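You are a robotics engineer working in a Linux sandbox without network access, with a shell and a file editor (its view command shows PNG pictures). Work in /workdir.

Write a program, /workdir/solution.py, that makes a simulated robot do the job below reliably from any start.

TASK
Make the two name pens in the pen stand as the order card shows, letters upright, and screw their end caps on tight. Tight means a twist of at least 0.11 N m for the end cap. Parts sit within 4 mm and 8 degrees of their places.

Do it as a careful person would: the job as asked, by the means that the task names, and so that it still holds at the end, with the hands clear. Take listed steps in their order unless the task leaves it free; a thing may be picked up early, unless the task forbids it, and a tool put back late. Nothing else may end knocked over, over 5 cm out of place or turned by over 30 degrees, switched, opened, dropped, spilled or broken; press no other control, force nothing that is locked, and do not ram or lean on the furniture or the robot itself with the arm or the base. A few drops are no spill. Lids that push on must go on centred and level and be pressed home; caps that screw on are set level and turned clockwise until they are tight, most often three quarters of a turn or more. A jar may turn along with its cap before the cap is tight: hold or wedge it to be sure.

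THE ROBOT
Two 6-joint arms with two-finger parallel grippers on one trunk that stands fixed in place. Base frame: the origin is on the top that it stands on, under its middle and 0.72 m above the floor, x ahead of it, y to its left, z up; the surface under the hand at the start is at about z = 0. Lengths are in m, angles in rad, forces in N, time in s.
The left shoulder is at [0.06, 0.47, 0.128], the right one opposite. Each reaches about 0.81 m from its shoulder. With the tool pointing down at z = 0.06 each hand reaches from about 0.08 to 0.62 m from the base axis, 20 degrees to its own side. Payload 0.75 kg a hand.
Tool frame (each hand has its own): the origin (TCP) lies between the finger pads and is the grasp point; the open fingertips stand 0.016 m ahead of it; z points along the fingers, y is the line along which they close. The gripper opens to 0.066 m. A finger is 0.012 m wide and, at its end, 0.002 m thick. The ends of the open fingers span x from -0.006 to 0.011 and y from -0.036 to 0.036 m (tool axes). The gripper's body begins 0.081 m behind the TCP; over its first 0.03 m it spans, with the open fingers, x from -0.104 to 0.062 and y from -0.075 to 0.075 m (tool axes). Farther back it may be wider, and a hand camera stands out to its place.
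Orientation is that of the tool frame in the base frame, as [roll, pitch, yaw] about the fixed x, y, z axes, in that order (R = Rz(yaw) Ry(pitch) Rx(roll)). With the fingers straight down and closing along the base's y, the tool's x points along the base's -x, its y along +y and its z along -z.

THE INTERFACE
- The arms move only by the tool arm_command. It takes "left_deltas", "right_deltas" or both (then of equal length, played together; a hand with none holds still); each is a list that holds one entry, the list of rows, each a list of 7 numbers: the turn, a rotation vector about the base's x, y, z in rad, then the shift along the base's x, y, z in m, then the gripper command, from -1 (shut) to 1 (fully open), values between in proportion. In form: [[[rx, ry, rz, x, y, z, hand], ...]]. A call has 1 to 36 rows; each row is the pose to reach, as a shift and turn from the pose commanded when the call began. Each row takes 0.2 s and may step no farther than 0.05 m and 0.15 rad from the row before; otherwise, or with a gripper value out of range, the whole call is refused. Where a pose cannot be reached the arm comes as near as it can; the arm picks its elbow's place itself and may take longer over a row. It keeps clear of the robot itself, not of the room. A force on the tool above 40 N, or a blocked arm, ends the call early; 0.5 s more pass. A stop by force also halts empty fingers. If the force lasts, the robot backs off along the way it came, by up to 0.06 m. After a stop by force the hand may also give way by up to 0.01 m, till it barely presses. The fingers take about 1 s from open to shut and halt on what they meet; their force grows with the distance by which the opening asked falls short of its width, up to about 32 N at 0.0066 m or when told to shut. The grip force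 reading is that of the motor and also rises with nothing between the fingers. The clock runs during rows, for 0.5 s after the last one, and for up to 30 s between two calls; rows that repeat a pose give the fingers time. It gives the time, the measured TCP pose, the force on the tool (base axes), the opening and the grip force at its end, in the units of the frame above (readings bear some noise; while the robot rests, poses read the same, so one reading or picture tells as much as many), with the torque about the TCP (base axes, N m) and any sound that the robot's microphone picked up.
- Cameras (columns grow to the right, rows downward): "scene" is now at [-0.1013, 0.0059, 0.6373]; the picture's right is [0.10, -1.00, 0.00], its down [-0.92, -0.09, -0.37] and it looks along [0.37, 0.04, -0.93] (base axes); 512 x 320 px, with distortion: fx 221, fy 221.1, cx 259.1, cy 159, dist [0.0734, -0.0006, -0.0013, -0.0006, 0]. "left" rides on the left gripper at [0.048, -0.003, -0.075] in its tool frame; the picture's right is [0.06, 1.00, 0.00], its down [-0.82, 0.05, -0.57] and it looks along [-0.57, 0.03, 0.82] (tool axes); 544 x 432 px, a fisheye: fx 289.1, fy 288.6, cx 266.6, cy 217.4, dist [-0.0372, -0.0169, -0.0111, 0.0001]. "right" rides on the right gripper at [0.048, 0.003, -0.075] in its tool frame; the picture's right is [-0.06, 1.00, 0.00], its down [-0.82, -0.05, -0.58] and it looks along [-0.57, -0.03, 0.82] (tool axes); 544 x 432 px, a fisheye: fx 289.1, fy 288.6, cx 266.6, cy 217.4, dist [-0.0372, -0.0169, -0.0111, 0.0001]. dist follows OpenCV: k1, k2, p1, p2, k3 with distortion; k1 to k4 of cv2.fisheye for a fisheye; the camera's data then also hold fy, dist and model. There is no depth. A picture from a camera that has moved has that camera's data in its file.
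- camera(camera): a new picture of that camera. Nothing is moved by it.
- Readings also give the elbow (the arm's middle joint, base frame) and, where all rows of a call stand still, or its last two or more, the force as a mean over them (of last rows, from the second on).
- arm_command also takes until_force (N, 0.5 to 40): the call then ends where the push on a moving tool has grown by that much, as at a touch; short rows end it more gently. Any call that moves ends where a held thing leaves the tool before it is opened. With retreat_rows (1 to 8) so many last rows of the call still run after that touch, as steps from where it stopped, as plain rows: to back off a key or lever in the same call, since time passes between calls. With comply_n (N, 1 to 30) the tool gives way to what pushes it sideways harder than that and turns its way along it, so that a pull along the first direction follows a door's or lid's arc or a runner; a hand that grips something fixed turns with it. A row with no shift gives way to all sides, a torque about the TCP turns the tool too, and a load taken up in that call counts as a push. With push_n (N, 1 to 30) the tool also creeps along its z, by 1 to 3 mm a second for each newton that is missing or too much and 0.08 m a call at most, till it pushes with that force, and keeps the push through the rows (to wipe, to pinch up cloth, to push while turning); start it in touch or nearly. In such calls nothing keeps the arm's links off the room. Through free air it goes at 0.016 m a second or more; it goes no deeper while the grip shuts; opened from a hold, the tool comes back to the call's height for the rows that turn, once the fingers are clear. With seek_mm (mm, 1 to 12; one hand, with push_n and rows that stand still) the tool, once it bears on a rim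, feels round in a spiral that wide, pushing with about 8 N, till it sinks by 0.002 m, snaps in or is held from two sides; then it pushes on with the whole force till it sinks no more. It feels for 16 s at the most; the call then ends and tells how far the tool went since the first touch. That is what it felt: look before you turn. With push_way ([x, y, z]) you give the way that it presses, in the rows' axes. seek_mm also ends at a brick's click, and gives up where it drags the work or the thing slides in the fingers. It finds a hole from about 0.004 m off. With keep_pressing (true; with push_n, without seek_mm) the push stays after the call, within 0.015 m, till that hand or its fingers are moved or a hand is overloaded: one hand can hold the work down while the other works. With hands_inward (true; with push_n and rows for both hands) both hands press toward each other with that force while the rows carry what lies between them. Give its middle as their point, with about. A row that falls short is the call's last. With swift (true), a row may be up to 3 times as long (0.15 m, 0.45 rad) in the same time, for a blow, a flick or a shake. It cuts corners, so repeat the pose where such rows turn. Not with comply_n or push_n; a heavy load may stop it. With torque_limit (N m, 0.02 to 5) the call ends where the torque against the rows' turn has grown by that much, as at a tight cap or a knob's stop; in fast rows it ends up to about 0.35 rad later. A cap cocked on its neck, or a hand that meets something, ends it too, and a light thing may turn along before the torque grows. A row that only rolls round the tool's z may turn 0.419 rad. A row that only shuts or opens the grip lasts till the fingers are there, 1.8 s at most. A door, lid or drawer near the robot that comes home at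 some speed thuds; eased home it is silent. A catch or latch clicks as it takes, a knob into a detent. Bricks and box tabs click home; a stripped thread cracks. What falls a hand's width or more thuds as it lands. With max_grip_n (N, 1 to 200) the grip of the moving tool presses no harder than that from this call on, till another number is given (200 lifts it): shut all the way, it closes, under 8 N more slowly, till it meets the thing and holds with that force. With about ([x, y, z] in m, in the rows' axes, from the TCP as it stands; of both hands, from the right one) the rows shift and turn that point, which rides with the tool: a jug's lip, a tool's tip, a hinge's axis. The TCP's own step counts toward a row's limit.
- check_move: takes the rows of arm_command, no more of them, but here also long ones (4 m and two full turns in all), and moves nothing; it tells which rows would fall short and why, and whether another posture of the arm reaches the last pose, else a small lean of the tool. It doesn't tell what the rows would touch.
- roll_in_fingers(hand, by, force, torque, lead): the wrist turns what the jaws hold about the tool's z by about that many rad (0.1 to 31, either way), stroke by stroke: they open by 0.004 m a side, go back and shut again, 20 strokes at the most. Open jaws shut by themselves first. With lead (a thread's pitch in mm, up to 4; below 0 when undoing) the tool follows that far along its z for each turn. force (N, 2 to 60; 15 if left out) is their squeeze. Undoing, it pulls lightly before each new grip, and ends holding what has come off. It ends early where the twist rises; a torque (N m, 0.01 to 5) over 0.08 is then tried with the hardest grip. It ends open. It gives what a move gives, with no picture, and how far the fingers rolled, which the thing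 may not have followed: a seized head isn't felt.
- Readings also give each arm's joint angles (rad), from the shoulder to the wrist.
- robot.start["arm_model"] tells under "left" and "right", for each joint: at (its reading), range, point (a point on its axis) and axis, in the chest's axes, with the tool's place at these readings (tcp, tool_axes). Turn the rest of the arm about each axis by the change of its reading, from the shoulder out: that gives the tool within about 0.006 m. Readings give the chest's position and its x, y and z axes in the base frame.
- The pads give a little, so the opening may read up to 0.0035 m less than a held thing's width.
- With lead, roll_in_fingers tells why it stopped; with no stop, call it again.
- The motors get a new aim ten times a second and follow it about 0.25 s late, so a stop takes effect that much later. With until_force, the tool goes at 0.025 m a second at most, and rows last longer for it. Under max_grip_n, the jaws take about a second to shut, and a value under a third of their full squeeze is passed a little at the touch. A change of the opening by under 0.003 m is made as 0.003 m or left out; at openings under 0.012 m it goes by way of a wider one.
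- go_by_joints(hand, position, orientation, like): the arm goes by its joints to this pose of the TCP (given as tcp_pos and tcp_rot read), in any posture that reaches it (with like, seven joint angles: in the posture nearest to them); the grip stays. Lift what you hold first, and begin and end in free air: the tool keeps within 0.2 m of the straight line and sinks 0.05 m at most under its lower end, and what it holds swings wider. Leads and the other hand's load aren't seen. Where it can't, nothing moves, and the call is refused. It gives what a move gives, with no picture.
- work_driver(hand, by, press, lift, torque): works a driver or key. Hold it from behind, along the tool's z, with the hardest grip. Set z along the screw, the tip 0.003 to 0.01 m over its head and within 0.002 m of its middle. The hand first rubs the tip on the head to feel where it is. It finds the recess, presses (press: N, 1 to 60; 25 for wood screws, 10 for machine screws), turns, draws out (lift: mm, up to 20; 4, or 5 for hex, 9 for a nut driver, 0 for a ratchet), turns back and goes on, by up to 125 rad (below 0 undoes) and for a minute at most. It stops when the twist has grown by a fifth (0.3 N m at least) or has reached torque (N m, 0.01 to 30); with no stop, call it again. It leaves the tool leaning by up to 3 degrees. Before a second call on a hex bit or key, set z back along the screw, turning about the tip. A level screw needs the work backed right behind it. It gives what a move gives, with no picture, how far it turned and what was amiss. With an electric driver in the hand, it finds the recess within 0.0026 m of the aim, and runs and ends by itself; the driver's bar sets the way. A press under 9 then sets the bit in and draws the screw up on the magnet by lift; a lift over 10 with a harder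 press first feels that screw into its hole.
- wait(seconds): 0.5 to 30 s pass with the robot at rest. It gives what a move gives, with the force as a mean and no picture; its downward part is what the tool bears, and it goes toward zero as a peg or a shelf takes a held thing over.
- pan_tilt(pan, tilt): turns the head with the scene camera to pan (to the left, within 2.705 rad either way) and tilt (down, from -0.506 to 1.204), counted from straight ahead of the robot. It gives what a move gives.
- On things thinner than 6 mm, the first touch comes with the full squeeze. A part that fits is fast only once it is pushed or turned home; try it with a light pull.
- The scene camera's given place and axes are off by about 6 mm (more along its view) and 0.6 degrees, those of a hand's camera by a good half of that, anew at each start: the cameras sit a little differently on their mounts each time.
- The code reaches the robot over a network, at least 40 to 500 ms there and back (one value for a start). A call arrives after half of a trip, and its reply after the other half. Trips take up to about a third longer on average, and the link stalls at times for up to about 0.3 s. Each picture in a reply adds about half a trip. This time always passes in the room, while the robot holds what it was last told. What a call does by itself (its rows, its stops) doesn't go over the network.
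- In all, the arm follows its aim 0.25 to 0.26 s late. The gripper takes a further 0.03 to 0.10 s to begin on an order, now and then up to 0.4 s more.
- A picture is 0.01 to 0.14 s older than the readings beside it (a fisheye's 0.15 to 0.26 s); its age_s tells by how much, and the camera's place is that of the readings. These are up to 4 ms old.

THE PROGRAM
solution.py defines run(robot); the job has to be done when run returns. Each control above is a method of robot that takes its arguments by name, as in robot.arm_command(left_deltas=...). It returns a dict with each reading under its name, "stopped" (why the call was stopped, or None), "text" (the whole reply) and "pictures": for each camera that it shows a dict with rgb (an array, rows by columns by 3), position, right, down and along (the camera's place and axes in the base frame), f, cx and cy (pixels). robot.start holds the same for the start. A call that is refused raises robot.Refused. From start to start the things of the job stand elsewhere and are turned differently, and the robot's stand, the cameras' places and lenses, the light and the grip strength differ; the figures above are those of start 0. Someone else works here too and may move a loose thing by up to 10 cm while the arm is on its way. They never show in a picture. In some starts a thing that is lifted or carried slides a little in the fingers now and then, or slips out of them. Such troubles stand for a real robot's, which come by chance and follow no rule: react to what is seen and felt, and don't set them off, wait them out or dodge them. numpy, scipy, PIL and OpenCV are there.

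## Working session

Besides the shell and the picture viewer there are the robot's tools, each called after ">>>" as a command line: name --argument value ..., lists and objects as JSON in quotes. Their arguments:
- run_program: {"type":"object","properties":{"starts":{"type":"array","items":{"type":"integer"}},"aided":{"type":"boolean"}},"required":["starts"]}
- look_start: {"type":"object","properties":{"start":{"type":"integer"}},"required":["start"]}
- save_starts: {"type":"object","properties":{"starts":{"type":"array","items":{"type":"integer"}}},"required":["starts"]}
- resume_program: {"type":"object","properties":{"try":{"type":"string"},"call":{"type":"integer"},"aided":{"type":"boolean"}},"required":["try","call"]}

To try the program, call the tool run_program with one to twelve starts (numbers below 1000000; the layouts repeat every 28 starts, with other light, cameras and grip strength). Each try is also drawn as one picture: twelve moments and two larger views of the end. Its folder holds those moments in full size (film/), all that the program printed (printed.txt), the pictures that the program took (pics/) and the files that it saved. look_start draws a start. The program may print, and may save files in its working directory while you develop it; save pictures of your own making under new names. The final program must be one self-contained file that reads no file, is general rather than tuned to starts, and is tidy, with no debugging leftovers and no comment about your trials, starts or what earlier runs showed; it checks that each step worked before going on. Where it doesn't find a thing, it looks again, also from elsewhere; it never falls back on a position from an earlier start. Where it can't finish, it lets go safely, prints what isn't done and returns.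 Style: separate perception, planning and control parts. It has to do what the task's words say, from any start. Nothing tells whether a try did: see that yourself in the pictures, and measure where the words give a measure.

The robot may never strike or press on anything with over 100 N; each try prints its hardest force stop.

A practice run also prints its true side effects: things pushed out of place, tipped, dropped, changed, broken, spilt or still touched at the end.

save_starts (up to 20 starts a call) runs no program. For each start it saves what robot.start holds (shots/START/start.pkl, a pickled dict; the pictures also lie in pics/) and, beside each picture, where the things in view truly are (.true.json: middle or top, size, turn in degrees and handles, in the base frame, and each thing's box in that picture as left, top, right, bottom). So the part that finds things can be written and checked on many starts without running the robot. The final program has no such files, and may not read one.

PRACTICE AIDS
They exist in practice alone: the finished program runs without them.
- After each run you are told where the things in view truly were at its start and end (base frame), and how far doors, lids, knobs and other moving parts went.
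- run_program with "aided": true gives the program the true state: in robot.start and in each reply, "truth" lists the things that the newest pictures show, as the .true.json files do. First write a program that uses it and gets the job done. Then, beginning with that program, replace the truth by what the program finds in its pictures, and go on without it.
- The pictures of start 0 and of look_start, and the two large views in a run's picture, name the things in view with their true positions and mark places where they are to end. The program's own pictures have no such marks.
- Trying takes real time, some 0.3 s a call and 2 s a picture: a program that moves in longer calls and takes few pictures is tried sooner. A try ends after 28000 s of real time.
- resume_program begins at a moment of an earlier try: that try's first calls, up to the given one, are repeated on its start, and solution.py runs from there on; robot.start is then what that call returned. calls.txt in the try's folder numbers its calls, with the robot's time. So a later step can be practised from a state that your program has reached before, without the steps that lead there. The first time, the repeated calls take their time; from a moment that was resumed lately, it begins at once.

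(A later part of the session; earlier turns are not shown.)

```bash
cd /workdir && cat src/55_moves* src/60_arm*
```

```text
# ---- Choosing the arm and the grip for a part

YAWS = np.radians(np.arange(0, 360, 15))
TILTS = np.round(np.arange(-0.7, 0.71, 0.1), 1)
HOVER = 0.04                 # how far above a part the hand stops to look
SIDE_STEP = 0.025            # how far to each side of the rod it goes to look at that
PEN_GRIP = 0.014             # from the middle of the barrel up to where it is held
SEATED = 0.047               # height of the middle of the barrel in the stand
STEADY_POINT = np.array([0.004, 0, 0.009])    # where the barrel lies in the hand that steadies it
STROKE = 1.8                 # the wrist screws a cap from minus to plus this angle


def open_width(kind):
    return kind.width + 0.02


@dataclass
class Hold:
    """A part's pose in the tool's frame."""
    kind: Kind
    point: np.ndarray
    turn: np.ndarray
    letters: np.ndarray = None

    def balls(self):
        return Part(self.kind, self.point, self.turn).balls()

    def tool_pose(self, position, frame):
        """The pose of the tool that gives the part this one."""
        tool = frame @ self.turn.T
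        return position - tool @ self.point, tool

    def foot(self):
        """The middle of the part's lower end."""
        return self.point - self.turn[:, 2] * self.kind.height / 2

    def tilt(self):
        """Of the tool, when the part is upright."""
        return np.arctan2(-self.turn[0, 2], -self.turn[2, 2])


def hold_for(part, tool):
    """How a part on the table comes to lie in the fingers, whose tips just clear the table."""
    down, turn = -tool[2], tool.T @ part.frame
    x, clear = (0.002, 0.0025) if part.kind is CAP else (0.004, 0.0015 if part.kind is CUBE else 0.0005)
    z = 0.016 - (part.position[2] - clear - max((np.array([-0.001, 0.009]) - x) * down[0])) / down[2]
    return Hold(part.kind, np.array([x, 0, max(z, 0.008)]) - turn[:, 2] * PEN_GRIP * (part.kind in PENS), turn)


CAP_HOLD = hold_for(Part(CAP, resting_height(CAP) * UP), tool_frame(0.0))


def grips(part, skew=0.0):
    """Sets of tool frames; those of a set hold the part alike, but for a turn about its own axis."""
    axis = part.frame[:, 2]
    if abs(axis[2]) < 0.8:
        return [tool_frame(heading(way * axis)[None] + skew, tilt) for way in (1, -1) for tilt in TILTS]
    yaws = heading(part.frame[:, 0]) + (YAWS[::6] if part.kind is CUBE else YAWS)
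    return [tool_frame(yaws + skew, tilt) for tilt in TILTS]


def way_up(arm, places):
    """The way by which the hand leaves these places on the table: upward, and near its base also outward."""
    outward = (places - arm.kin.shoulder) * [1, 1, 0]
    return UP + unit(outward) * np.interp(np.linalg.norm(outward, axis=-1, keepdims=True), (0.14, 0.17), (0.5, 0))


def effort(arm, space, hand, positions, frames, shifts, on_table=False):
    """How cramped each tool pose is, with these shifts from it; infinite where it cannot be taken."""
    q = arm.kin.joints(positions[:, None] + shifts, frames[:, None])
    room, costs = arm.kin.room(q).min(1), np.full(len(q), np.inf)
    if (room > 0).any():
        q, gaps = q[room > 0], space.clearance(arm.kin, q[room > 0], hand, on_table).min(1)
        cost = 0.01 / gaps.clip(1e-6, 0.04) + 0.05 / (room[room > 0] + 0.02) + 0.1 * np.abs(q[:, 0, 3]) + 0.1 / np.sin(q[:, 0, 4])
        costs[room > 0] = np.where(gaps > 0.0015, cost, np.inf)
    return costs


def least(costs, choices):
    best = np.argmin(costs)
    return costs[best], choices[best]


@dataclass
class Plan:
    """A grip on a part; unless it is direct, the part has to be set down and taken anew."""
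    cost: float
    arm: object
    tool: np.ndarray
    direct: bool = False


def cheapest(plans):
    return min(plans, key=lambda plan: plan.cost, default=Plan(np.inf, None, None))


class Planner:
    """Rates the ways to bring a part to its pen, with the other arm parked."""

    def __init__(self, arms, bench, pen, part=None):
        self.arms, self.bench, self.pen, self.part = arms, bench, pen, part
        self.hole, self.stops = bench.holes[pen] * [1, 1, 0], None

    def space(self, arm, without, other_balls=None):
        kin = arm.partner.kin
        parked = whole_arm_balls(kin, park_posture(kin), hand_balls(0.066))
        return self.bench.space([parked if other_balls is None else other_balls], [self.part, *without])

    def ahead(self, kind):
        """A planner for the time when a part of this kind is due."""
        standing = self.bench.order[:self.bench.order.index(self.pen) + (kind is not self.pen)]
        return Planner(self.arms, self.bench.foreseen(standing, self.bench.parts), self.pen, self.part)

    def on_table(self, arm, hold, positions, frames):
        """The effort of taking a part from, or setting it in, each of these poses."""
        return effort(arm, self.space(arm, []), hand_balls(open_width(hold.kind)), *hold.tool_pose(positions, frames),
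                      np.array([[0], [0.02], [HOVER + 0.01]]) * way_up(arm, positions)[..., None, :], on_table=True)

    def at_pen(self, arm, hold):
        """Frames that the part can have at the stand, and the effort of each."""
        kind, tilt, frames = hold.kind, hold.tilt(), axis_turn(2, YAWS)
        hand, space = hand_balls(open_width(kind)), self.space(arm, [self.pen])
        if kind is CAP:
            return [self.for_screwing(arm, hold)[0] if abs(tilt) < 0.05 else np.inf], [None]
        if kind in PENS:
            best_tilt, leeway, height = 1.1, 0.25, SEATED + 0.003
            shifts = np.outer([0, 0.03, 0.07], UP)
        else:
            best_tilt, leeway, height = 0.38, 0.44, ROD_TOP
            frames = frames[::6] @ self.bench.stand_frame() if kind is CUBE else frames
            sides = SIDE_STEP * (frames @ hold.turn[1])[:, None]
            shifts = np.outer([-0.025, 0.035, 0.035], UP) + np.array([0, 1, -1])[:, None] * sides
        if abs(tilt - best_tilt) > leeway:
            return [np.inf], [None]
        costs = effort(arm, space, hand, *hold.tool_pose(self.hole + height * UP, frames), shifts)
        return costs + abs(tilt - best_tilt), frames

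    def for_checking(self, arm, bead):
        """A pose near the present one over the rod, from both sides of which the camera sees a threaded bead."""
        position, tool = arm.pose()
        yaw, tilts, backs = heading(tool[:, 1]) - np.pi / 2, np.repeat(TILTS[TILTS >= 0], 3), np.tile([0, 0.02, 0.04], 8)
        positions, tools = position - np.outer(backs, level(yaw)), tool_frame(yaw, tilts)
        costs = effort(arm, self.space(arm, []), arm.hand(), positions, tools, np.outer([SIDE_STEP, -SIDE_STEP], tool[:, 1]))
        seen = in_sight(arm, np.nan_to_num(arm.kin.joints(positions, tools)), bead + np.outer([0.01, -0.025], UP)).all(1)
        cost, number = least(costs + 10 * ~seen + 5 * backs + np.linalg.norm(tools[:, :, 2] - tool[:, 2], axis=1), range(len(costs)))
        return (positions[number], tools[number]) if np.isfinite(cost) else (position, tool)

    def for_screwing(self, arm, hold):
        """The least effort, the posture in which the cap sits on its rod, and the frame of the steadying hand."""
        hand, helper = hand_balls(open_width(CAP)), arm.partner
        seated = arm.kin.joints(self.hole + (ROD_TOP + 0.002 + hold.point[2]) * UP, tool_frame(0.0))
        if not np.isfinite(seated).all():
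            return np.inf, None, None
        sweep = np.column_stack([np.tile(seated[:5], (9, 1)), np.linspace(-STROKE, STROKE, 9)])
        cost = effort(arm, self.space(arm, [self.pen]), hand, *arm.kin.pose(sweep), np.outer([0, 0.012], UP)).max()
        swept = np.vstack([whole_arm_balls(arm.kin, q, hand) for q in sweep])
        tools = np.vstack([tool_frame(np.radians(np.arange(0, 360, 5)), tilt) for tilt in (1.1, 1.2, 1.3)])
        places = self.hole + (SEATED + PEN_GRIP) * UP - tools @ STEADY_POINT
        back = -np.array([0, 0.02, 0.045])[:, None] * unit(tools[:, None, :, 2] * [1, 1, 0])
        help_cost, tool = least(effort(helper, self.space(helper, [self.pen], swept), hand, places, tools, back), tools)
        return cost + help_cost, sweep[0], tool

    def for_standing(self, arm, hold, rng):
        """The tool's frame over the hole, and a posture in which the other hand looks on; None if there are none."""
        hole = self.bench.holes[self.pen]
        for cost, frame in sorted(zip(*self.at_pen(arm, hold)), key=lambda option: option[0]):
            if np.isfinite(cost):
                tool = frame @ hold.turn.T
                postures = arm.kin.joints(hole - tool @ hold.foot() + np.outer([-0.025, 0.01, 0.045], UP), tool)
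                space = self.bench.space([arm.whole_balls(q) for q in postures])
                q = witness_posture(arm.partner, space, hole, heading(tool[:, 2]), rng)
                if q is not None:
                    return tool, q
        return None, None

    def picks(self, skew=0.0):
        """The best plan for each way of holding the part that an arm can take."""
        for arm, tools in itertools.product(self.arms, grips(self.part, skew)):
            hold = hold_for(self.part, tools[0])
            cost, tool = least(self.on_table(arm, hold, self.part.position, tools @ hold.turn), tools)
            if np.isfinite(cost):
                yield Plan(cost + 10 * abs(skew), arm, tool)

    def direct(self):
        return cheapest(Plan(plan.cost + min(self.at_pen(plan.arm, hold_for(self.part, plan.tool))[0]), plan.arm, plan.tool, True)
                        for plan in self.picks())

    def stopovers(self, kind, rng):
        """Free poses on the table, each with the effort of going on from there to the pen."""
        places = grid(resting_height(kind) * UP, X, Y, np.arange(0.1, 0.45, 0.02), np.arange(-0.3, 0.31, 0.02)).reshape(-1, 3)
        places = rng.permutation(places[self.bench.space(without=[self.part]).gaps(places[:, None], 0.0, -1.0) > 0.035])[:150]
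        frames = axis_turn(2, rng.uniform(-np.pi, np.pi, len(places)))
        model = Part(kind, resting_height(kind) * UP, pen_frame(0.0) if kind in PENS else np.eye(3))
        costs = np.full(len(places), np.inf)
        for arm, tools in itertools.product(self.arms, grips(model)):
            hold = hold_for(model, tools[0])
            onward = min(self.at_pen(arm, hold)[0])
            if np.isfinite(onward):
                costs = np.minimum(costs, onward + self.on_table(arm, hold, places, frames @ model.frame))
        stops = [Part(kind, place, frame @ model.frame) for place, frame in zip(places, frames)]
        space = self.bench.space(without=[self.part])
        return [(cost, stop) for cost, stop in zip(costs, stops)
                if np.isfinite(cost) and space.gaps(stop.balls()[:, :3], stop.balls()[:, 3], -1.0) > 0.015]

    def resting_place(self, arm, hold, rng):
        """The least effort of setting a held part down and going on from there, and the pose to set it in."""
        if self.stops is None:
            self.stops = sorted(self.ahead(hold.kind).stopovers(hold.kind, rng), key=lambda entry: entry[0])[:25]
        if not self.stops:
            return np.inf, None
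        costs, stops = zip(*self.stops)
        if hold.kind in PENS:
            tilt = lean = wrap(hold.tilt() - np.pi / 2, np.pi)
            yaws = [[heading(stop.frame[:, 2]) + np.pi * (hold.turn[0, 2] > 0)] for stop in stops]
        else:
            lean, tilt = hold.tilt(), np.clip(hold.tilt(), -0.7, 0.7)
            yaws = [heading(stop.frame[:, 0]) + YAWS[::6 if hold.kind is CUBE else 2] for stop in stops]
        frames = tool_frame(np.ravel(yaws), tilt) @ hold.turn
        places = np.repeat([stop.position for stop in stops], len(yaws[0]), 0)
        costs = np.repeat(costs, len(yaws[0])) + self.on_table(arm, hold, places, frames)
        cost, number = least(costs + 5 * abs(lean - tilt) + 0.5 * abs(tilt - 0.1), range(len(costs)))
        return cost, Part(hold.kind, places[number], frames[number]) if np.isfinite(cost) else None

    def by_stopover(self, rng):
        """A grip from which the part can be set down within easy reach; askew, if it is cramped where it lies."""
        plans = list(self.picks())
        if cheapest(plans).cost > 4:
            plans += [plan for skew in (-0.3, -0.15, 0.15, 0.3) for plan in self.picks(skew)]
        for plan in plans:
            plan.cost += self.resting_place(plan.arm, hold_for(self.part, plan.tool), rng)[0]
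        return cheapest(plans)

    def plan(self, rng):
        plan = self.direct()
        if plan.cost > 4 + 4 * (self.part.kind is CAP) + 2 * (self.part.kind in PENS):
            return cheapest([plan, self.by_stopover(rng)])
        return plan

    def plan_ahead(self, rng):
        """A grip to move the part with now, if the pens will be in the way later; else None."""
        later = cheapest(self.ahead(self.part.kind).picks()).cost
        if later > 4 and later > cheapest(self.picks()).cost + 1 or not np.isfinite(later):
            plan = self.by_stopover(rng)
            return plan if np.isfinite(plan.cost) else None
        return None


def choose_order(arms, bench):
    """The order of the pens that leaves the most room for screwing their caps on."""
    def screwing(pens):
        later = bench.foreseen(pens, [part for part in bench.parts if bench.pen_of(part) not in (*pens, None)])
        return min(Planner(arms, later, pens[-1]).for_screwing(arm, CAP_HOLD)[0] for arm in arms)

    return min(map(list, itertools.permutations(PENS)), key=lambda pens: screwing(pens[:1]) + screwing(pens))


# ============================================================================
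# Control
# ============================================================================


class Trouble(Exception):
    """A step did not work."""


class Stopped(Trouble):
    """The robot ended a move early."""


class FellShort(Stopped):
    """The arm came only as near as it could."""


class Head:
    """The scene camera."""

    ERROR_SPREAD = np.repeat([0.007, 0.012], 3)

    def __init__(self, robot, start):
        self.robot, self.errors = robot, np.zeros(6)
        self.gain = white_balance(start["pictures"]["scene"])

    def camera_pose(self, given):
        frame = rotation(given[..., 3:])
        return given[..., :3] + frame @ self.errors[:3], frame @ rotation(self.errors[3:])

    def look(self):
        return self.view_of(self.robot.camera(camera="scene")["pictures"]["scene"])

    def turn(self, pan, tilt):
        self.robot.pan_tilt(pan=pan, tilt=tilt)

    def view_of(self, picture):
        position, frame = given_place(picture)
        return View(picture, self.gain, self, np.concatenate([position, rotation_vector(frame)]))


class Arm:
    """One arm with its gripper and camera, commanded through its joints."""

    FULL_OPENING = 0.066
    FRICTION = np.array([0.003, 0.009, 0.008, 0.004, 0.004, 0.004])    # by which a moving joint trails its command

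    def __init__(self, robot, side, start):
        self.robot, self.side = robot, side
        self.kin = Kinematics(start["arm_model"][side], np.array(start["chest position"]))
        self.take_readings(start)
        self.command, self.grip, self.hold = None, 1.0, None
        self.bias = self.drag = np.zeros(6)    # what sag and friction differ by in the present posture
        self.gain, self.lens = white_balance(start["pictures"][side]), View(start["pictures"][side])
        tcp, tool = self.kin.read_pose(self.q)
        self.mount = (self.lens.position - tcp) @ tool, tool.T @ self.lens.frame
        self.fingertips = self.partner = self.way_out = None

    # ---- state

    def take_readings(self, reply):
        frame = Rotation.from_euler("xyz", reply[self.side + "_tcp_rot"]).as_matrix()
        self.q = self.kin.read_joints(np.array(reply[self.side + "_tcp_pos"]), frame)
        self.opening = reply[self.side + "_grip_width"]

    def pose(self):
        return self.kin.pose(self.q)

    def point(self, local):
        position, frame = self.pose()
        return position + frame @ local

    def camera_in_hand(self):
        return self.mount[0] + self.kin.errors[:3], self.mount[1] @ rotation(self.kin.errors[3:6])

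    def camera_pose(self, q):
        (position, frame), (shift, turn) = self.kin.pose(q), self.camera_in_hand()
        return position + frame @ shift, frame @ turn

    def look(self):
        return View(self.robot.camera(camera=self.side)["pictures"][self.side], self.gain, self, self.q)

    def hand(self):
        """Balls that cover the hand and what it holds, in the tool's frame."""
        balls = hand_balls(max(self.opening, (self.grip + 1) / 2 * self.FULL_OPENING))
        return np.vstack([balls, self.hold.balls()]) if self.hold else balls

    def whole_balls(self, q=None):
        return whole_arm_balls(self.kin, self.q if q is None else q, self.hand())

    # ---- motion

    def send(self, rows, **options):
        rows = np.column_stack([rows, np.full(len(rows), self.grip)])
        try:
            reply = self.robot.arm_command(**{self.side + "_deltas": [rows.tolist()]}, **options)
        except self.robot.Refused as refusal:
            self.command = None
            raise Stopped(refusal) from refusal
        self.take_readings(reply)
        self.partner.take_readings(reply)
        if reply["stopped"]:
            self.command = self.partner.command = None
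            raise Stopped(reply["stopped"])
        if any("out of reach" in key for key in reply):
            self.command = None
            raise FellShort(f"the {self.side} arm fell short")

    def set_command(self, q):
        """Rows count from the commanded pose; only the robot's own joint move sets that outright."""
        position, frame = self.kin.read_pose(q)
        with suppress(self.robot.Refused):
            self.take_readings(self.robot.go_by_joints(
                hand=self.side, position=position.tolist(), orientation=Rotation.from_matrix(frame).as_euler("xyz").tolist(),
                like=np.insert(q * self.kin.signs, 2, 0).tolist()))
        self.command = q

    def known_command(self):
        if self.command is None:
            self.set_command(self.q - self.kin.sag(self.q))
        return self.command

    def play(self, commands, **options):
        """Command one posture per row."""
        for first in range(0, len(commands), 36):
            part = np.array(commands[first:first + 36])
            (origin, frame), (positions, frames) = self.kin.read_pose(self.known_command()), self.kin.read_pose(part)
            self.send(np.column_stack([rotation_vector(frames @ frame.T), positions - origin]), **options)
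            self.command = part[-1]

    def follow(self, chain, pace, rest=1):
        """Run along straight joint lines through these postures, at a share of full speed."""
        if not np.isfinite(chain).all():
            raise Trouble(f"the {self.side} arm cannot reach there")
        dense = np.vstack([joint_line(a, b, 0.002)[1:] for a, b in zip([self.q, *chain], chain)])
        ways = np.tanh(np.diff(dense, axis=0, prepend=[self.q]) / 0.0006)
        dense = np.vstack([self.known_command(), dense - self.kin.sag(dense) + self.FRICTION * ways])
        positions, frames = self.kin.read_pose(dense)
        steps = np.maximum(np.linalg.norm(np.diff(positions, axis=0), axis=1) / 0.045,
                           np.linalg.norm(rotation_vector(frames[1:] @ transpose(frames[:-1])), axis=1) / 0.135)
        steps = np.maximum(steps, np.abs(np.diff(dense, axis=0)).max(1) / 0.2)
        gone = np.concatenate([[0], np.cumsum(steps / pace + 1e-9)])
        marks = np.linspace(0, gone[-1], int(gone[-1]) + 2)[1:]
        rows = np.column_stack([np.interp(marks, gone, joint) for joint in dense.T])
        self.play([*rows] + [rows[-1]] * rest)

    def glide(self, position, frame=None, pace=0.25):
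        """Take the tool there on a straight line."""
        start, start_frame = self.pose()
        shares = np.linspace(0, 1, int(np.linalg.norm(position - start) / 0.012) + 2)[1:, None]
        turn = np.zeros(3) if frame is None else rotation_vector(frame @ start_frame.T)
        self.follow(self.kin.joints(start + shares * (position - start), rotation(shares * turn) @ start_frame), pace)

    def leave(self):
        """Go back out of a tight spot to the pose noted on the way in."""
        way_out, self.way_out = self.way_out, None
        if way_out:
            self.glide(*way_out, pace=0.4)

    def dip_way(self, point):
        """How a point of the tool moves, per unit of height, when the shoulder alone turns."""
        way = self.kin.jacobian(self.q, point)[:, 1]
        return way / way[2]

    def step(self, step):
        """A small step of some joints; the others are relaxed, so that friction holds them."""
        aim, kick = self.q - self.kin.sag(self.q) + self.bias + step, (self.FRICTION + self.drag) * np.sign(step)
        self.play([aim + kick - step / 2] * int(np.abs(step).max() > 0.03) + [aim + kick] * 2 + [aim])

    def nudge(self, point, shift):
        """Move a point of the tool a little, by the wrist and the shoulder or else the elbow; learn from the result."""
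        slopes = self.kin.jacobian(self.q, point)
        joints = [1, 3, 4] if abs(np.linalg.det(unit(slopes.T)[[1, 3, 4]])) > 0.4 else [2, 3, 4]
        step = np.zeros(6)
        step[joints] = np.linalg.solve(slopes[:, joints], shift)
        step *= np.abs(step) * np.linalg.norm(slopes, axis=0) > np.repeat([0.001, 0.00025], 3)
        step /= max(1.0, np.abs(step).max() / 0.05)
        expected = self.q + step
        self.step(step)
        short = 0.35 * np.clip(expected - self.q, -0.008, 0.008)
        self.bias = np.clip(self.bias + short, -0.012, 0.012)
        self.drag = np.clip(self.drag + short * np.sign(step), -self.FRICTION / 2, 0.012)

    def aside(self, point, goal):
        """By how much a dip would take a point of the tool past the goal."""
        miss = goal - self.point(point)
        return np.linalg.norm(miss - miss[2] * self.dip_way(point))

    def centre(self, point, goal, tolerance, hover=0.0, tries=10):
        """Bring a point of the tool to hover over the goal, on the line along which it dips."""
        for _ in range(tries):
            miss = goal + hover * self.dip_way(point) - self.point(point)
            if self.aside(point, goal) < tolerance and abs(miss[2]) < 0.0015:
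                return
            self.nudge(point, miss)

    def dip(self, point, depth):
        """Lower a point of the tool by the shoulder alone."""
        self.step(np.eye(6)[1] * np.clip(-depth / self.kin.jacobian(self.q, point)[2, 1], -0.08, 0.08))

    def twist(self, angle, step=0.4, **options):
        """Turn the wrist to this angle."""
        start = self.known_command()
        shares = np.linspace(0, 1, int(abs(angle - start[5]) / step) + 2)[1:, None]
        self.play(start + shares * np.eye(6)[5] * (angle - start[5]), **options)

    def ask_opening(self, opening):
        """The fingers go there with the next move."""
        self.grip = float(np.clip(2 * opening / self.FULL_OPENING - 1, -1, 1))

    def set_opening(self, opening):
        self.ask_opening(opening)
        self.send(np.zeros((1, 6)))
```

```bash
cd /workdir && cat src/70_workshop* src/75_skills*
```

```text
class Workshop:
    """Both arms and the head at the bench: safe travel, looking around, keeping track of the parts."""

    def __init__(self, robot):
        self.rng = np.random.default_rng(1)
        self.arms = left, right = [Arm(robot, side, robot.start) for side in SIDES]
        left.partner, right.partner = right, left
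        self.head = Head(robot, robot.start)
        self.first_view = self.head.view_of(robot.start["pictures"]["scene"])
        self.bench = Bench(self.arms, self.first_view.position + [-0.06, 0, -0.04])

    def space(self, arm, extra_balls=(), without=()):
        return self.bench.space([arm.partner.whole_balls(), *extra_balls], without)

    def planner(self, pen, part=None):
        return Planner(self.arms, self.bench, pen, part)

    def travel(self, arm, q, margin=0.025):
        if arm.kin.room(q) < -0.08:
            raise Trouble(f"the {arm.side} arm cannot reach there")
        for share in (1.0, 0.6, 0.3):
            route = find_route(arm.kin, arm.hand(), self.space(arm), arm.q, q, self.rng, share * margin)
            if route is not None:
                break
        else:
            raise Trouble(f"no free way for the {arm.side} arm")
        arm.follow(route[1:], 0.7 if arm.hold else 0.85, rest=0)
        arm.set_command(arm.command)
        arm.bias = arm.drag = np.zeros(6)

    def reach(self, arm, position, frame):
        self.travel(arm, arm.kin.joints(position, frame))

    def enter(self, arm, position, frame):
        """Go to the free pose from which some close work starts, and note it as the way out."""
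        self.reach(arm, position, frame)
        arm.way_out = position, frame

    def park(self, arm, margin=0.03):
        q = park_posture(arm.kin)
        if np.abs(q - arm.q).max() > 0.1:
            self.travel(arm, q, margin)

    def table_cells(self):
        cells = grid(np.zeros(3), X, Y, np.arange(-0.05, 0.56, 0.05), np.arange(-0.58, 0.6, 0.05)).reshape(-1, 3)
        return cells[self.bench.fixtures().gaps(cells[:, None] + 0.02 * UP, 0.0) > 0.01]

    def tour(self, arm, marks, cells, count, margin):
        """Pictures of these cells of the table from several sides."""
        self.park(arm.partner, margin)
        views = []
        for q in survey_postures(arm, self.space(arm), marks, cells, self.rng, count):
            with suppress(Trouble):
                self.travel(arm, q, margin)
                views.append(arm.look())
        return views

    def overview(self):
        """A picture from the head that shows the stand and, if it can be had, the card."""
        views = [self.head.look()]
        for pan, tilt in ((0.0, 1.2), (0.0, 1.0), (0.3, 1.1), (-0.3, 1.1)):
            if find_stand(views[-1]) and find_card(views[-1]):
                break
            self.head.turn(pan, tilt)
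            views.append(self.head.look())
        for view in reversed(views):
            if find_stand(view):
                return view
        raise Trouble("the pen stand is not to be seen")

    def survey(self):
        """Find the fixed things, calibrate the arms, and map the parts."""
        bench = self.bench
        bench.card = find_card(self.first_view)
        for arm in self.arms:
            self.park(arm, 0.05)
        overviews = [self.first_view, self.overview()]
        bench.card, bench.holes = find_card(overviews[1]) or bench.card, find_stand(overviews[1])
        marks = np.array([part.position for part in gather(bench, overviews) if part.kind in MARK_KINDS])
        cells, views = self.table_cells(), []
        for arm in self.arms:
            views += self.tour(arm, marks, cells[cells[:, 1] * np.sign(arm.kin.shoulder[1]) > -0.05], 12, 0.06)
        calibrate(self.arms, self.head, bench, overviews, views)
        bench.card, bench.holes = find_card(overviews[1]) or bench.card, find_stand(overviews[1]) or bench.holes
        for pen, hole in bench.holes.items():
            near = [view for view in views if in_sight(view.arm, view.q[None], hole[None]).all() and view.pixel_size(hole) < 0.0014]
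            bench.holes[pen] = refine_hole(near + overviews[1:], hole, [0.005 * X, 0.005 * Y, 0.001 * UP])
        add_parts(bench, views + overviews[1:])

    def search(self, kind, near=None):
        """Look for the parts that the map lacks: first around a place, then all over the table."""
        cells = self.table_cells()
        tours = [(arm, cells[cells[:, 1] * np.sign(arm.kin.shoulder[1]) > -0.05], 8) for arm in self.arms]
        if near is not None:
            arms = sorted(self.arms, key=lambda arm: np.linalg.norm(arm.kin.shoulder - near))
            tours = [(arm, cells[np.linalg.norm(cells - near, axis=1) < 0.14], 3) for arm in arms[:1]] + tours
        for arm, region, count in tours:
            if not self.bench.lacks(kind):
                return
            add_parts(self.bench, self.tour(arm, region, region, count, 0.05))


# ---- Taking parts from the table and setting them down


class Lost(Trouble):
    """A part is not where it was believed to be."""

    def __init__(self, kind, place):
        super().__init__(f"the {kind.name} is not where it was")
        self.kind, self.place = kind, place


GRIP_WIDTHS = {CUBE: (0.0125, 0.016), PINK: (0.014, 0.019), YELLOW: (0.0205, 0.027), CAP: (0.0115, 0.0145),
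               TEAL: (0.008, 0.013), PURPLE: (0.008, 0.013)}
ASKEW = 0.006


def grips_well(arm, kind, slack=0.0):
    """Whether the fingers are as far apart as on such a part; slack allows for one that sits askew."""
    low, high = GRIP_WIDTHS[kind]
    return low < arm.opening < high + slack


def still_holds(arm):
    return grips_well(arm, arm.hold.kind, ASKEW)


def inspect(shop, arm, part, reach, strictness):
    """Settle a part's pose, and read it, in a new picture. Gives the angle by which it lies otherwise than believed."""
    view = arm.look()
    fit = locate(view, part, reach)
    turned, seen, letters = rotation_vector(fit.frame @ part.frame.T)[2], fit.score > strictness * part.kind.least_score, 0
    if part.kind is CUBE:
        turned = wrap(turned, np.pi / 2)
        letters = read_cube(view, fit.position, axis_turn(2, turned) @ part.frame)[2]
        seen = letters.max() > 1.3
    note("inspect", part.kind.name, "%.2f" % fit.score, (fit.position - part.position) * 1e3, np.max(letters).round(1))
    if not seen:
        shop.bench.parts.remove(part)
        raise Lost(part.kind, part.position)
    part.position, part.frame, part.letters = fit.position, axis_turn(2, turned) @ part.frame, part.letters + letters
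    return turned


def pick(shop, arm, part, tool, item=None):
    """Take a part from the table with the tool in about this frame, if it proves to be this entry of the order."""
    shop.park(arm.partner)
    arm.ask_opening(open_width(part.kind))
    hold, up = hold_for(part, tool), way_up(arm, part.position)
    shop.enter(arm, part.position - tool @ hold.point + HOVER * up, tool)
    turned = inspect(shop, arm, part, 0.008, 0.9)
    if abs(turned) > 0.2:
        raise Trouble(f"the {part.kind.name} lies otherwise than planned for")
    tool = axis_turn(2, turned) @ tool
    arm.glide(part.position - tool @ hold.point + 0.018 * up, tool)
    tool = axis_turn(2, inspect(shop, arm, part, 0.004, 0.7)) @ tool
    if item and part not in shop.bench.offers(item):
        raise Trouble(f"this bead is no {item}")
    with suppress(FellShort):
        arm.glide(part.position - tool @ hold.point + 0.007 * up, tool)
        arm.centre(hold.point, part.position, 0.001, hover=0.006, tries=4)
    with suppress(FellShort):
        arm.dip(hold.point, arm.point(hold.point)[2] - part.position[2])
        arm.centre(hold.point, part.position, 0.0015, tries=3)
    inspect(shop, arm, part, 0.004, 0.6)
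    if np.linalg.norm(arm.point(hold.point) - part.position) > 0.007:
        raise Trouble(f"the fingers do not get round the {part.kind.name}")
    arm.set_opening(0.0)
    tcp, tool = arm.pose()
    place = (part.position - tcp) @ tool
    note("grip", "%.4f" % arm.opening, (place - hold.point) * 1e3)
    if not grips_well(arm, part.kind, ASKEW):
        raise Trouble(f"the fingers missed the {part.kind.name}")
    shop.bench.parts.remove(part)
    square = axis_turn(2, wrap(heading(tool[:, 1]) - heading(part.frame[:, 1]), np.pi / 2) * (part.kind is not PINK))
    arm.hold = Hold(part.kind, place * [1, 0, 1], tool.T @ square @ part.frame, part.letters)
    arm.way_out = tcp + HOVER * up, tool
    arm.leave()
    check_hold(arm, arm.look())


def check_hold(arm, view):
    """See that the part is still in the fingers, and follow it if it has slid."""
    hold = arm.hold
    if not still_holds(arm):
        raise Trouble(f"the {hold.kind.name} has slipped")
    if hold.kind not in PENS:
        fit = find_in_hand(view, hold, arm.opening, 0.003)
        note("hold", "%.2f" % fit.score, (fit.position - hold.point) * 1e3, "%.2f" % (fit.swelling * 1e3))
        if fit.score > 0.4 and np.linalg.norm(fit.position - hold.point) > 0.002:
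            hold.point = fit.position


def set_aside(shop, arm, pen):
    """Put the held part down where it can be taken well for its pen."""
    shop.park(arm.partner)
    hold = arm.hold
    stop = shop.planner(pen).resting_place(arm, hold, shop.rng)[1]
    if stop is None:
        raise Trouble(f"there is no place to put the {hold.kind.name} down")
    note("aside", stop.position * 1e3)
    position, tool = hold.tool_pose(stop.position, stop.frame)
    shop.enter(arm, position + HOVER * UP, tool)
    check_hold(arm, arm.look())
    arm.glide(stop.position - tool @ hold.point + 0.008 * UP, tool)
    arm.dip(hold.point, arm.point(hold.point)[2] - stop.position[2] + 0.002)
    stop.position[:2], stop.letters = arm.point(hold.point)[:2], hold.letters
    release(arm)
    shop.bench.parts.append(stop)
    arm.leave()


def release(arm):
    """Open gently at first, so that the part is not flicked."""
    arm.set_opening(arm.hold.kind.width + 0.008)
    arm.set_opening(open_width(arm.hold.kind))
    arm.hold = None


# ---- Standing a pen in its hole


def stand_pen(shop, arm, pen):
    hold, hole, witness = arm.hold, shop.bench.holes[pen], arm.partner
    witness.ask_opening(witness.FULL_OPENING)
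    foot, (tool, q) = hold.foot(), shop.planner(pen).for_standing(arm, hold, shop.rng)
    if q is None:
        raise Trouble("the pen cannot be brought over its hole as it is held")
    shop.enter(arm, hole - tool @ foot + 0.045 * UP, tool)
    shop.travel(witness, q)

    def measure(holes=None):
        views = [arm.look(), witness.look()]
        holes = holes or [refine_hole([view], hole, 0.003 * picture_axes(view, hole)) for view in views]
        error = barrel_error(views, holes, hole, arm.point(foot))
        note("barrel", error and error[0] * 1e3, error and np.degrees(error[1]), (arm.point(foot) - hole) * 1e3)
        if error is None:
            raise Trouble("the barrel is not to be seen over its hole")
        return holes, arm.pose()[1].T @ (hole + error[0] - arm.point(foot)), rotation(error[1]) @ arm.pose()[1]

    for height in (0.026, 0.01):
        arm.glide(hole + height * UP - tool @ foot, tool)
        holes, slip, tool = measure()
        foot = foot + slip
    for attempt in range(8):
        goal = hole + 0.00025 * np.sqrt(attempt) * level(2.4 * attempt)
        for _ in range(3):
            arm.centre(foot, goal, 0.0003, hover=0.0025)
            slip = measure(holes)[1]
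            foot = foot + slip - (slip @ tool[2]) * tool[2]
            if arm.aside(foot, goal) < 0.00045:
                break
        arm.dip(foot, 0.01)
        note("dip", (arm.point(foot) - hole) * 1e3)
        if arm.point(foot)[2] < hole[2] - 0.004:
            break
        arm.dip(foot, -0.003)
    else:
        raise Trouble("the barrel does not go into its hole")
    for depth in (0.015, 0.024):
        arm.glide(goal - depth * UP - tool @ foot, tool, pace=0.12)
    note("in", (arm.point(foot) - hole) * 1e3)
    if arm.point(foot)[2] > hole[2] - 0.014:
        raise Trouble("the barrel sticks in its hole")
    release(arm)
    shop.bench.stacks[pen] = []
    arm.way_out = arm.pose()[0] - 0.045 * unit(tool[:, 2] * [1, 1, 0]) + 0.01 * UP, tool
    arm.leave()


# ---- Threading a bead


def look_from_sides(arm):
    """Two pictures, from either side of the way out."""
    position, tool = arm.way_out
    views = []
    for side in sorted((1, -1), key=lambda side: -side * (arm.pose()[0] - position) @ tool[:, 1]):
        arm.glide(position + side * SIDE_STEP * tool[:, 1], tool, pace=0.5)
        views.append(arm.look())
    return views


def lower_onto_rod(arm, hole, bare):
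    """Find the rod's tip, set the held bead over it, and take it down the bare length of the rod."""
    hold, tool = arm.hold, arm.way_out[1]
    for attempt in range(8):
        views = look_from_sides(arm)
        check_hold(arm, views[-1])
        foot, rod = hold.foot(), find_tip(views, hole * [1, 1, 0] + ROD_TOP * UP, bare)
        if rod.score < 0.44 - 0.03 * attempt:
            note("no tip", "%.2f" % rod.score)
            continue
        arm.glide(rod.position + 0.012 * UP - tool @ foot, tool, pace=0.4)
        tip = refine_tip([*views, arm.look()], rod, bare).position
        note("tip", "%.2f" % rod.score, (tip - hole) * 1e3, (tip - rod.position) * 1e3)
        arm.centre(foot, tip + 0.0006 * np.sqrt(attempt) * level(2.4 * attempt), 0.0005, hover=0.004)
        note("over", (arm.point(foot) - tip) * 1e3)
        arm.dip(foot, 0.012)
        note("dip", (arm.point(foot) - tip) * 1e3)
        if arm.point(foot)[2] < tip[2] - 0.0045:
            break
        arm.glide(*arm.way_out)
    else:
        raise Trouble("the bead does not go onto its rod")
    depth = min(bare - 0.004, 0.055)
    arm.glide(tip + ((hole - tip) * [1, 1, 0] / 0.11 - UP) * depth - tool @ foot, tool, pace=0.15)
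    note("low", (arm.point(foot) - tip) * 1e3, depth)
    if arm.point(foot)[2] > tip[2] - 0.6 * depth:
        raise Trouble("the bead sticks on its rod")


def thread(shop, arm, pen, item):
    bench, kind, hole = shop.bench, arm.hold.kind, shop.bench.holes[pen]
    cost, frame = least(*shop.planner(pen).at_pen(arm, arm.hold))
    if not np.isfinite(cost):
        raise Trouble("the bead does not fit over its rod as it is held")
    position, tool = arm.hold.tool_pose(hole * [1, 1, 0] + (ROD_TOP + 0.035) * UP, frame)
    shop.reach(arm, position + SIDE_STEP * tool[:, 1], tool)
    arm.way_out = position, tool
    try:
        lower_onto_rod(arm, hole, ROD_TOP - bench.stack_top(pen))
    except Trouble:
        if still_holds(arm):
            raise
    release(arm)
    arm.glide(position, tool, pace=0.4)
    place = hole * [1, 1, 0] + (bench.stack_top(pen) + kind.height / 2) * UP
    arm.way_out = shop.planner(pen).for_checking(arm, place)
    threaded = any(tops_stack(look_from_sides(arm), kind, place) for _ in range(3))
    arm.way_out = None
    if not threaded:
        raise Lost(kind, hole * [1, 1, 0])
    bench.stacks[pen].append(item)


# ---- Screwing a cap on

TIGHT = 0.15    # N m, with a margin over what the task asks
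LIFT = 0.035    # by which the shoulder raises the hand clear of a cap


def steady(shop, arm, pen, tool):
    """Take hold of a standing pen's barrel."""
    middle = shop.bench.holes[pen] * [1, 1, 0] + (SEATED + PEN_GRIP) * UP
    back = -unit(tool[:, 2] * [1, 1, 0])
    arm.ask_opening(open_width(CAP))
    shop.enter(arm, middle - tool @ STEADY_POINT + 0.04 * back, tool)
    arm.glide(middle - tool @ STEADY_POINT, tool)
    for _ in range(3):
        fit = find_barrel(arm.look(), middle - 0.013 * UP)
        miss = (fit.position + 0.013 * fit.frame[:, 2] - arm.point(STEADY_POINT)) @ tool[:, 1]
        note("steady", "%.2f" % fit.score, miss * 1e3, (arm.point(STEADY_POINT) - middle) * 1e3)
        if abs(miss) < 0.0006:
            break
        arm.nudge(STEADY_POINT, miss * tool[:, 1])
    arm.set_opening(0.0)
    if not grips_well(arm, pen):
        raise Trouble("the fingers missed the barrel")


def stroke(arm):
    """Turn clockwise through the wrist's range; tells whether the torque ended the turn."""
    try:
        arm.twist(STROKE, torque_limit=TIGHT)
    except Stopped as stop:
        if "torque" not in str(stop):
            raise
        return True
    return False


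def find_stack_top(arm, bead, top):
    """The middle of the last bead's upper face, seen from both ends of the wrist's range."""
    views = []
    for angle in (STROKE, -STROKE):
        arm.twist(angle)
        views.append(arm.look())
    if arm.hold:
        check_hold(arm, views[-1])
    fit = find_on_rod(views, bead, top - bead.height / 2 * UP, arm.opening, 0.003)
    note("top", "%.2f" % fit.score, (fit.position + bead.height / 2 * UP - top) * 1e3)
    if fit.score < 0.25:
        raise Trouble(f"the {bead.name} is not to be seen on its pen")
    return fit.position + bead.height / 2 * UP


def come_down(arm, point, goal, hover):
    """Swing down by the shoulder until a point of the upright tool hovers over the goal."""
    tool = tool_frame(0.0)
    tool = axis_turn(2, heading(arm.pose()[1][:, 1]) - heading(tool[:, 1])) @ tool
    arm.follow([arm.kin.raised(arm.kin.joints(goal - tool @ point, tool), hover)], 0.25)


def start_cap(arm, bead, top):
    """Set the held cap on the rod and turn it until a pull shows that the thread has it."""
    helper = arm.partner
    for attempt in range(6):
        top, foot = find_stack_top(arm, bead, top), arm.hold.foot()
        tip = top + 0.005 * UP + 0.0005 * np.sqrt(attempt) * level(2.4 * attempt)
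        come_down(arm, foot, tip, 0.008)
        arm.centre(foot, tip, 0.0005, hover=0.003)
        note("over", (arm.point(foot) - top) * 1e3)
        arm.dip(foot, 0.009)
        note("dip", (arm.point(foot) - top) * 1e3)
        cocked = stroke(arm)
        if cocked:
            arm.twist(-STROKE)
        gap = arm.point(foot)[2] - helper.point(STEADY_POINT)[2]
        note("first", cocked, (arm.point(foot) - top) * 1e3, helper.point(STEADY_POINT) * 1e3)
        arm.dip(foot, -0.012)
        note("pull", (arm.point(foot) - top) * 1e3, helper.point(STEADY_POINT) * 1e3)
        if arm.point(foot)[2] - helper.point(STEADY_POINT)[2] < gap + 0.005:
            arm.dip(foot, 0.005)
            arm.step(np.zeros(6))
            return top
        arm.follow([arm.kin.raised(arm.q, LIFT - 0.012)], 0.3)
    raise Trouble("the cap does not take to its thread")


def regrip(arm, bead, top):
    """Turn the open hand back and shut it on the cap again."""
    arm.twist(-STROKE)
    for _ in range(3):
        fit = find_on_rod([arm.look()], bead, top - bead.height / 2 * UP, arm.opening)
        goal = fit.position + (bead.height / 2 + 0.002) * UP
        miss = goal - arm.point(CAP_HOLD.foot())
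        note("regrip", "%.2f" % fit.score, miss * 1e3)
        if np.linalg.norm(miss[:2]) < 0.001 and abs(miss[2]) < 0.0015:
            break
        arm.centre(CAP_HOLD.foot(), goal, 0.0007, tries=5)
        if np.linalg.norm(miss) < 0.004:
            break
    arm.set_opening(0.0)
    return grips_well(arm, CAP)


def tighten(arm, bead, top):
    """Turn stroke by stroke, until the torque ends one stroke and, soon after its start, the next."""
    resisted = False
    for _ in range(18):
        arm.set_opening(open_width(CAP))
        if regrip(arm, bead, top):
            resisted, resisted_before = stroke(arm), resisted
            note("stroke", "%.2f" % arm.q[5], "%.4f" % arm.opening, (arm.point(CAP_HOLD.foot()) - top) * 1e3)
            arm.step(np.zeros(6))
            if resisted and resisted_before and arm.q[5] < 1.2 - STROKE:
                return arm.set_opening(open_width(CAP))
    raise Trouble("the cap does not get tight")


def screw(shop, arm, pen):
    """Screw the held cap on, or go on with the one that the pen has, while the other hand steadies the barrel."""
    bench, helper, bead = shop.bench, arm.partner, ORDER[pen][-1]
    cost, seated, helper_tool = shop.planner(pen).for_screwing(arm, arm.hold or CAP_HOLD)
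    if not np.isfinite(cost):
        raise Trouble("there is no room to screw the cap on as it is held")
    top = bench.holes[pen] * [1, 1, 0] + (ROD_TOP - ROD_LENGTH + sum(kind_of(item).height for item in ORDER[pen])) * UP
    shop.park(arm)
    steady(shop, helper, pen, helper_tool)
    if not arm.hold:
        arm.ask_opening(open_width(CAP))
    shop.travel(arm, arm.kin.raised(seated, LIFT))
    try:
        if arm.hold:
            top, arm.hold = start_cap(arm, bead, top), None
            bench.stacks[pen].append(CAP)
        else:
            top = find_stack_top(arm, bead, top)
            come_down(arm, CAP_HOLD.foot(), top, 0.002)
        tighten(arm, bead, top)
    finally:
        arm.way_out = arm.kin.pose(arm.kin.raised(arm.q, LIFT))
    bench.finished.append(pen)
    arm.leave()
    shop.park(arm)
    helper.set_opening(open_width(CAP))
    helper.leave()
```

```bash
cd /workdir && cat src/80_job* dev.py
```

```text
# ---- The job

ATTEMPTS = 6


def name_of(item):
    return f"letter bead {item}" if isinstance(item, str) else item.name


def fetch(shop, pen, item):
    """Get a part of this sort into a hand, held so that it can go onto the pen; gives that arm."""
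    for _ in range(4):
        if not shop.bench.offers(item):
            shop.search(kind_of(item))
        plans = [(shop.planner(pen, part).plan(shop.rng), part) for part in shop.bench.offers(item)]
        if not plans:
            raise Trouble(f"no {name_of(item)} is to be found")
        plan, part = min(plans, key=lambda entry: entry[0].cost)
        if not np.isfinite(plan.cost):
            raise Trouble(f"no hand can bring the {name_of(item)} to its place")
        note("plan", name_of(item), plan.arm.side, "%.1f" % plan.cost, part.position, plan.direct)
        pick(shop, plan.arm, part, plan.tool, item)
        if plan.direct and grips_well(plan.arm, part.kind):
            return plan.arm
        set_aside(shop, plan.arm, pen)
    raise Trouble(f"the {name_of(item)} does not come within reach")


def make_room(shop):
    """Move the parts that could hardly be taken once the pens stand."""
    for part in list(shop.bench.parts):
        pen = shop.bench.pen_of(part) or shop.bench.order[-1]
        plan = shop.planner(pen, part).plan_ahead(shop.rng)
        if plan:
            note("plan", "room for", part.kind.name, plan.arm.side, "%.1f" % plan.cost, part.position)
            pick(shop, plan.arm, part, plan.tool)
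            set_aside(shop, plan.arm, pen)


def missing(bench, pen):
    """What is still to go to a pen's place in the stand, in order."""
    return [pen, *ORDER[pen], CAP][len(bench.stacks[pen]) + 1 if pen in bench.stacks else 0:]


def advance(shop, pen):
    """Do the next step on a pen."""
    item = next(iter(missing(shop.bench, pen)), None)
    if item is None:
        screw(shop, min(shop.arms, key=lambda arm: shop.planner(pen).for_screwing(arm, CAP_HOLD)[0]), pen)
    elif item is pen:
        stand_pen(shop, fetch(shop, pen, item), pen)
    elif item is CAP:
        screw(shop, fetch(shop, pen, item), pen)
    else:
        thread(shop, fetch(shop, pen, item), pen, item)


def recover(shop, pen, trouble):
    """Get both hands free and clear, and look for what has gone missing."""
    lost = trouble if isinstance(trouble, Lost) else None
    for arm in shop.arms:
        if arm.hold:
            arm.set_opening(0.0)
            if not still_holds(arm):
                lost, arm.hold = Lost(arm.hold.kind, arm.pose()[0] * [1, 1, 0]), None
        if not arm.hold and arm.grip == -1:
            arm.set_opening(max(arm.opening + 0.012, 0.03))
    for arm in shop.arms:
        arm.leave()
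    for arm in shop.arms:
        if arm.hold:
            set_aside(shop, arm, pen)
    if lost:
        shop.search(lost.kind, lost.place)


def persist(shop, pen, step):
    """Try a step until it works, with a recovery after each failure; tells whether it did."""
    trouble = None
    for _ in range(ATTEMPTS):
        try:
            if trouble:
                recover(shop, pen, trouble)
            step()
            return True
        except Trouble as new_trouble:
            trouble = new_trouble
            print(f"Trouble with the {pen.name}: {trouble}")
    with suppress(Trouble):
        recover(shop, pen, None)
    return False


def assemble(shop):
    bench = shop.bench
    bench.order = choose_order(shop.arms, bench)
    persist(shop, bench.order[0], lambda: make_room(shop))
    for pen in bench.order:
        while pen not in bench.finished and persist(shop, pen, lambda: advance(shop, pen)):
            pass


def run(robot):
    shop = Workshop(robot)
    try:
        shop.survey()
        assemble(shop)
    except Trouble as trouble:
        print(f"Cannot go on: {trouble}")
    for arm in shop.arms:
        with suppress(Trouble):
            shop.park(arm)
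    for pen in PENS:
        if pen not in shop.bench.finished:
            print(f"Not done on the {pen.name}:", ", ".join([*map(name_of, missing(shop.bench, pen)), "tightening the cap"]))


# ---- development helpers
import pickle, os, sys, time, traceback, copy
np.set_printoptions(precision=1, suppress=True, linewidth=200)
def short(r):
    return ' | '.join(l for l in r['text'].split('\n') if not l.startswith(('left_','right_','chest','head','t:')) and 'joints allow' not in l)
class DEV: n=0; t=0; shop=None; pics=0; log=None; truth=None
def note(*a):
    if DEV.log is None: DEV.log=open('log.txt','w',buffering=1)
    print(DEV.n,*[x.round(3).tolist() if isinstance(x,np.ndarray) and a[0]=='plan' else x for x in a],file=DEV.log)
class Spy:
    def __init__(s,robot): s.r=robot; s.start=robot.start; s.Refused=robot.Refused
    def __getattr__(s,name):
        def f(**k):
            r=getattr(s.r,name)(**k); DEV.n+=1; DEV.t=r.get('t',DEV.t)
            if r.get('stopped') or 'sound' in r['text'].lower(): note('STOP' if r.get('stopped') else 'SOUND',short(r)[:230])
            if 'torque_limit' in k: note('torque',np.array(r[[x for x in k if x.endswith('deltas')][0].split('_')[0]+'_torque'])*100)
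            if name=='camera':
                fr=sys._getframe(2); os.makedirs('looks',exist_ok=True); p=dict(r['pictures'][k['camera']]); p['rgb']=cv2.imencode('.png',np.asarray(p['rgb']))[1]
                pickle.dump(dict(camera=k['camera'],picture=p,tag=fr.f_code.co_name,state=state_of(DEV.shop),truth=r.get('truth')),open('looks/%04d_%s_%s.pkl'%(DEV.n,fr.f_code.co_name,k['camera']),'wb'))
            return r
        return f
KN={k.name:k for k in KINDS}
def state_of(w):
    b=w.bench; nm=lambda i:i if isinstance(i,str) else i.name
    return copy.deepcopy(dict(n=DEV.n,head=w.head.errors,card=b.card,holes=b.holes and {k.name:v for k,v in b.holes.items()},stacks={k.name:[nm(i) for i in v] for k,v in b.stacks.items()},
      order=[k.name for k in b.order],finished=[k.name for k in b.finished],parts=[(p.kind.name,p.position,p.frame,p.letters) for p in b.parts],
      arms=[dict(errors=a.kin.errors,q=a.q,opening=a.opening,command=a.command,grip=a.grip,hold=a.hold and {**vars(a.hold),'kind':a.hold.kind.name}) for a in w.arms]))
def restore(w,s):
    b=w.bench; w.head.errors=s['head']; b.card=s['card']; b.holes=s['holes'] and {KN[k]:v for k,v in s['holes'].items()}; b.stacks={KN[k]:[KN.get(i,i) for i in v] for k,v in s['stacks'].items()}
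    b.order=[KN[k] for k in s.get('order',[k.name for k in PENS])]; b.finished=[KN[k] for k in s.get('finished',[])]
    b.parts=[Part(KN[k],*r) for k,*r in s['parts']]
    for a,d in zip(w.arms,s['arms']):
        a.kin.set_errors(d['errors']); a.q,a.opening,a.command,a.grip=d['q'],d['opening'],d['command'],d['grip']; a.hold=d['hold'] and Hold(**{**d['hold'],'kind':KN[d['hold']['kind']]})
def save(name,im): cv2.imwrite(name+'.png',np.ascontiguousarray(im[...,::-1]).clip(0,255).astype(np.uint8))
RESUME=None; LIMIT=99
_Workshop,_advance,_run,_make_room=Workshop,advance,run,make_room
class Enough(BaseException): pass
def mark(shop,*a):
    pickle.dump(state_of(shop),open('state_%d.pkl'%DEV.n,'wb')); note('=====',*a,'t %.0f'%DEV.t)
def advance(shop,pen):
    global LIMIT
    mark(shop,pen.name,name_of((missing(shop.bench,pen)+['tighten'])[0]))
    LIMIT-=1
    if LIMIT<0: raise Enough
    return _advance(shop,pen)
def make_room(shop):
    if shop.bench.stacks: return
    mark(shop,'room',shop.bench.order[0].name,len(shop.bench.parts)); _make_room(shop)
_print=print
def print(*a,**k):
    if 'file' not in k: note('PRINT',*a); a=(DEV.n,*a)
    _print(*a,**k)
def run(robot):
    global Workshop
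    spy=Spy(robot); t=time.time()
    if RESUME: spy.start=pickle.load(open('/workdir/runs/%s/start.pkl'%RESUME[0],'rb'))
    pickle.dump(spy.start,open('start.pkl','wb')); w=DEV.shop=_Workshop(spy); Workshop=lambda r:w
    if RESUME:
        restore(w,pickle.load(open('/workdir/runs/%s/state_%d.pkl'%RESUME,'rb'))); DEV.n=RESUME[1]; w.survey=lambda:None
        if w.bench.stacks: globals()['choose_order']=lambda arms,b:b.order
    try: _run(spy)
    except Enough: pass
    except Exception: note(traceback.format_exc()); print("\n".join(l for l in traceback.format_exc().split("\n") if "~~" not in l and "^^" not in l)[-500:])
    print('calls',DEV.n,'t',DEV.t,'real %.0f'%(time.time()-t))
_step=Arm.step
def step_spy(self,step):
    q=self.q.copy(); _step(self,step)
    if DEV.steps is None: DEV.steps=open('steps.txt','w',buffering=1)
    print(DEV.n,self.side[0],sys._getframe(1).f_code.co_name,'q',' '.join('%.2f'%x for x in q),'ask',' '.join('%5.1f'%x for x in step*1e3),'got',' '.join('%5.1f'%x for x in (self.q-q)*1e3),file=DEV.steps)
DEV.steps=None; Arm.step=step_spy
_play=Arm.play; DEV.plays=None
def play_spy(self,commands,**o):
    q=self.q.copy(); c=self.known_command().copy(); _play(self,commands,**o)
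    if DEV.plays is None: DEV.plays=open('plays.pkl','wb',buffering=0)
    pickle.dump((DEV.n,self.side,sys._getframe(2).f_code.co_name,q,c,np.array(commands),self.q.copy(),self.hold is not None),DEV.plays)
Arm.play=play_spy
```

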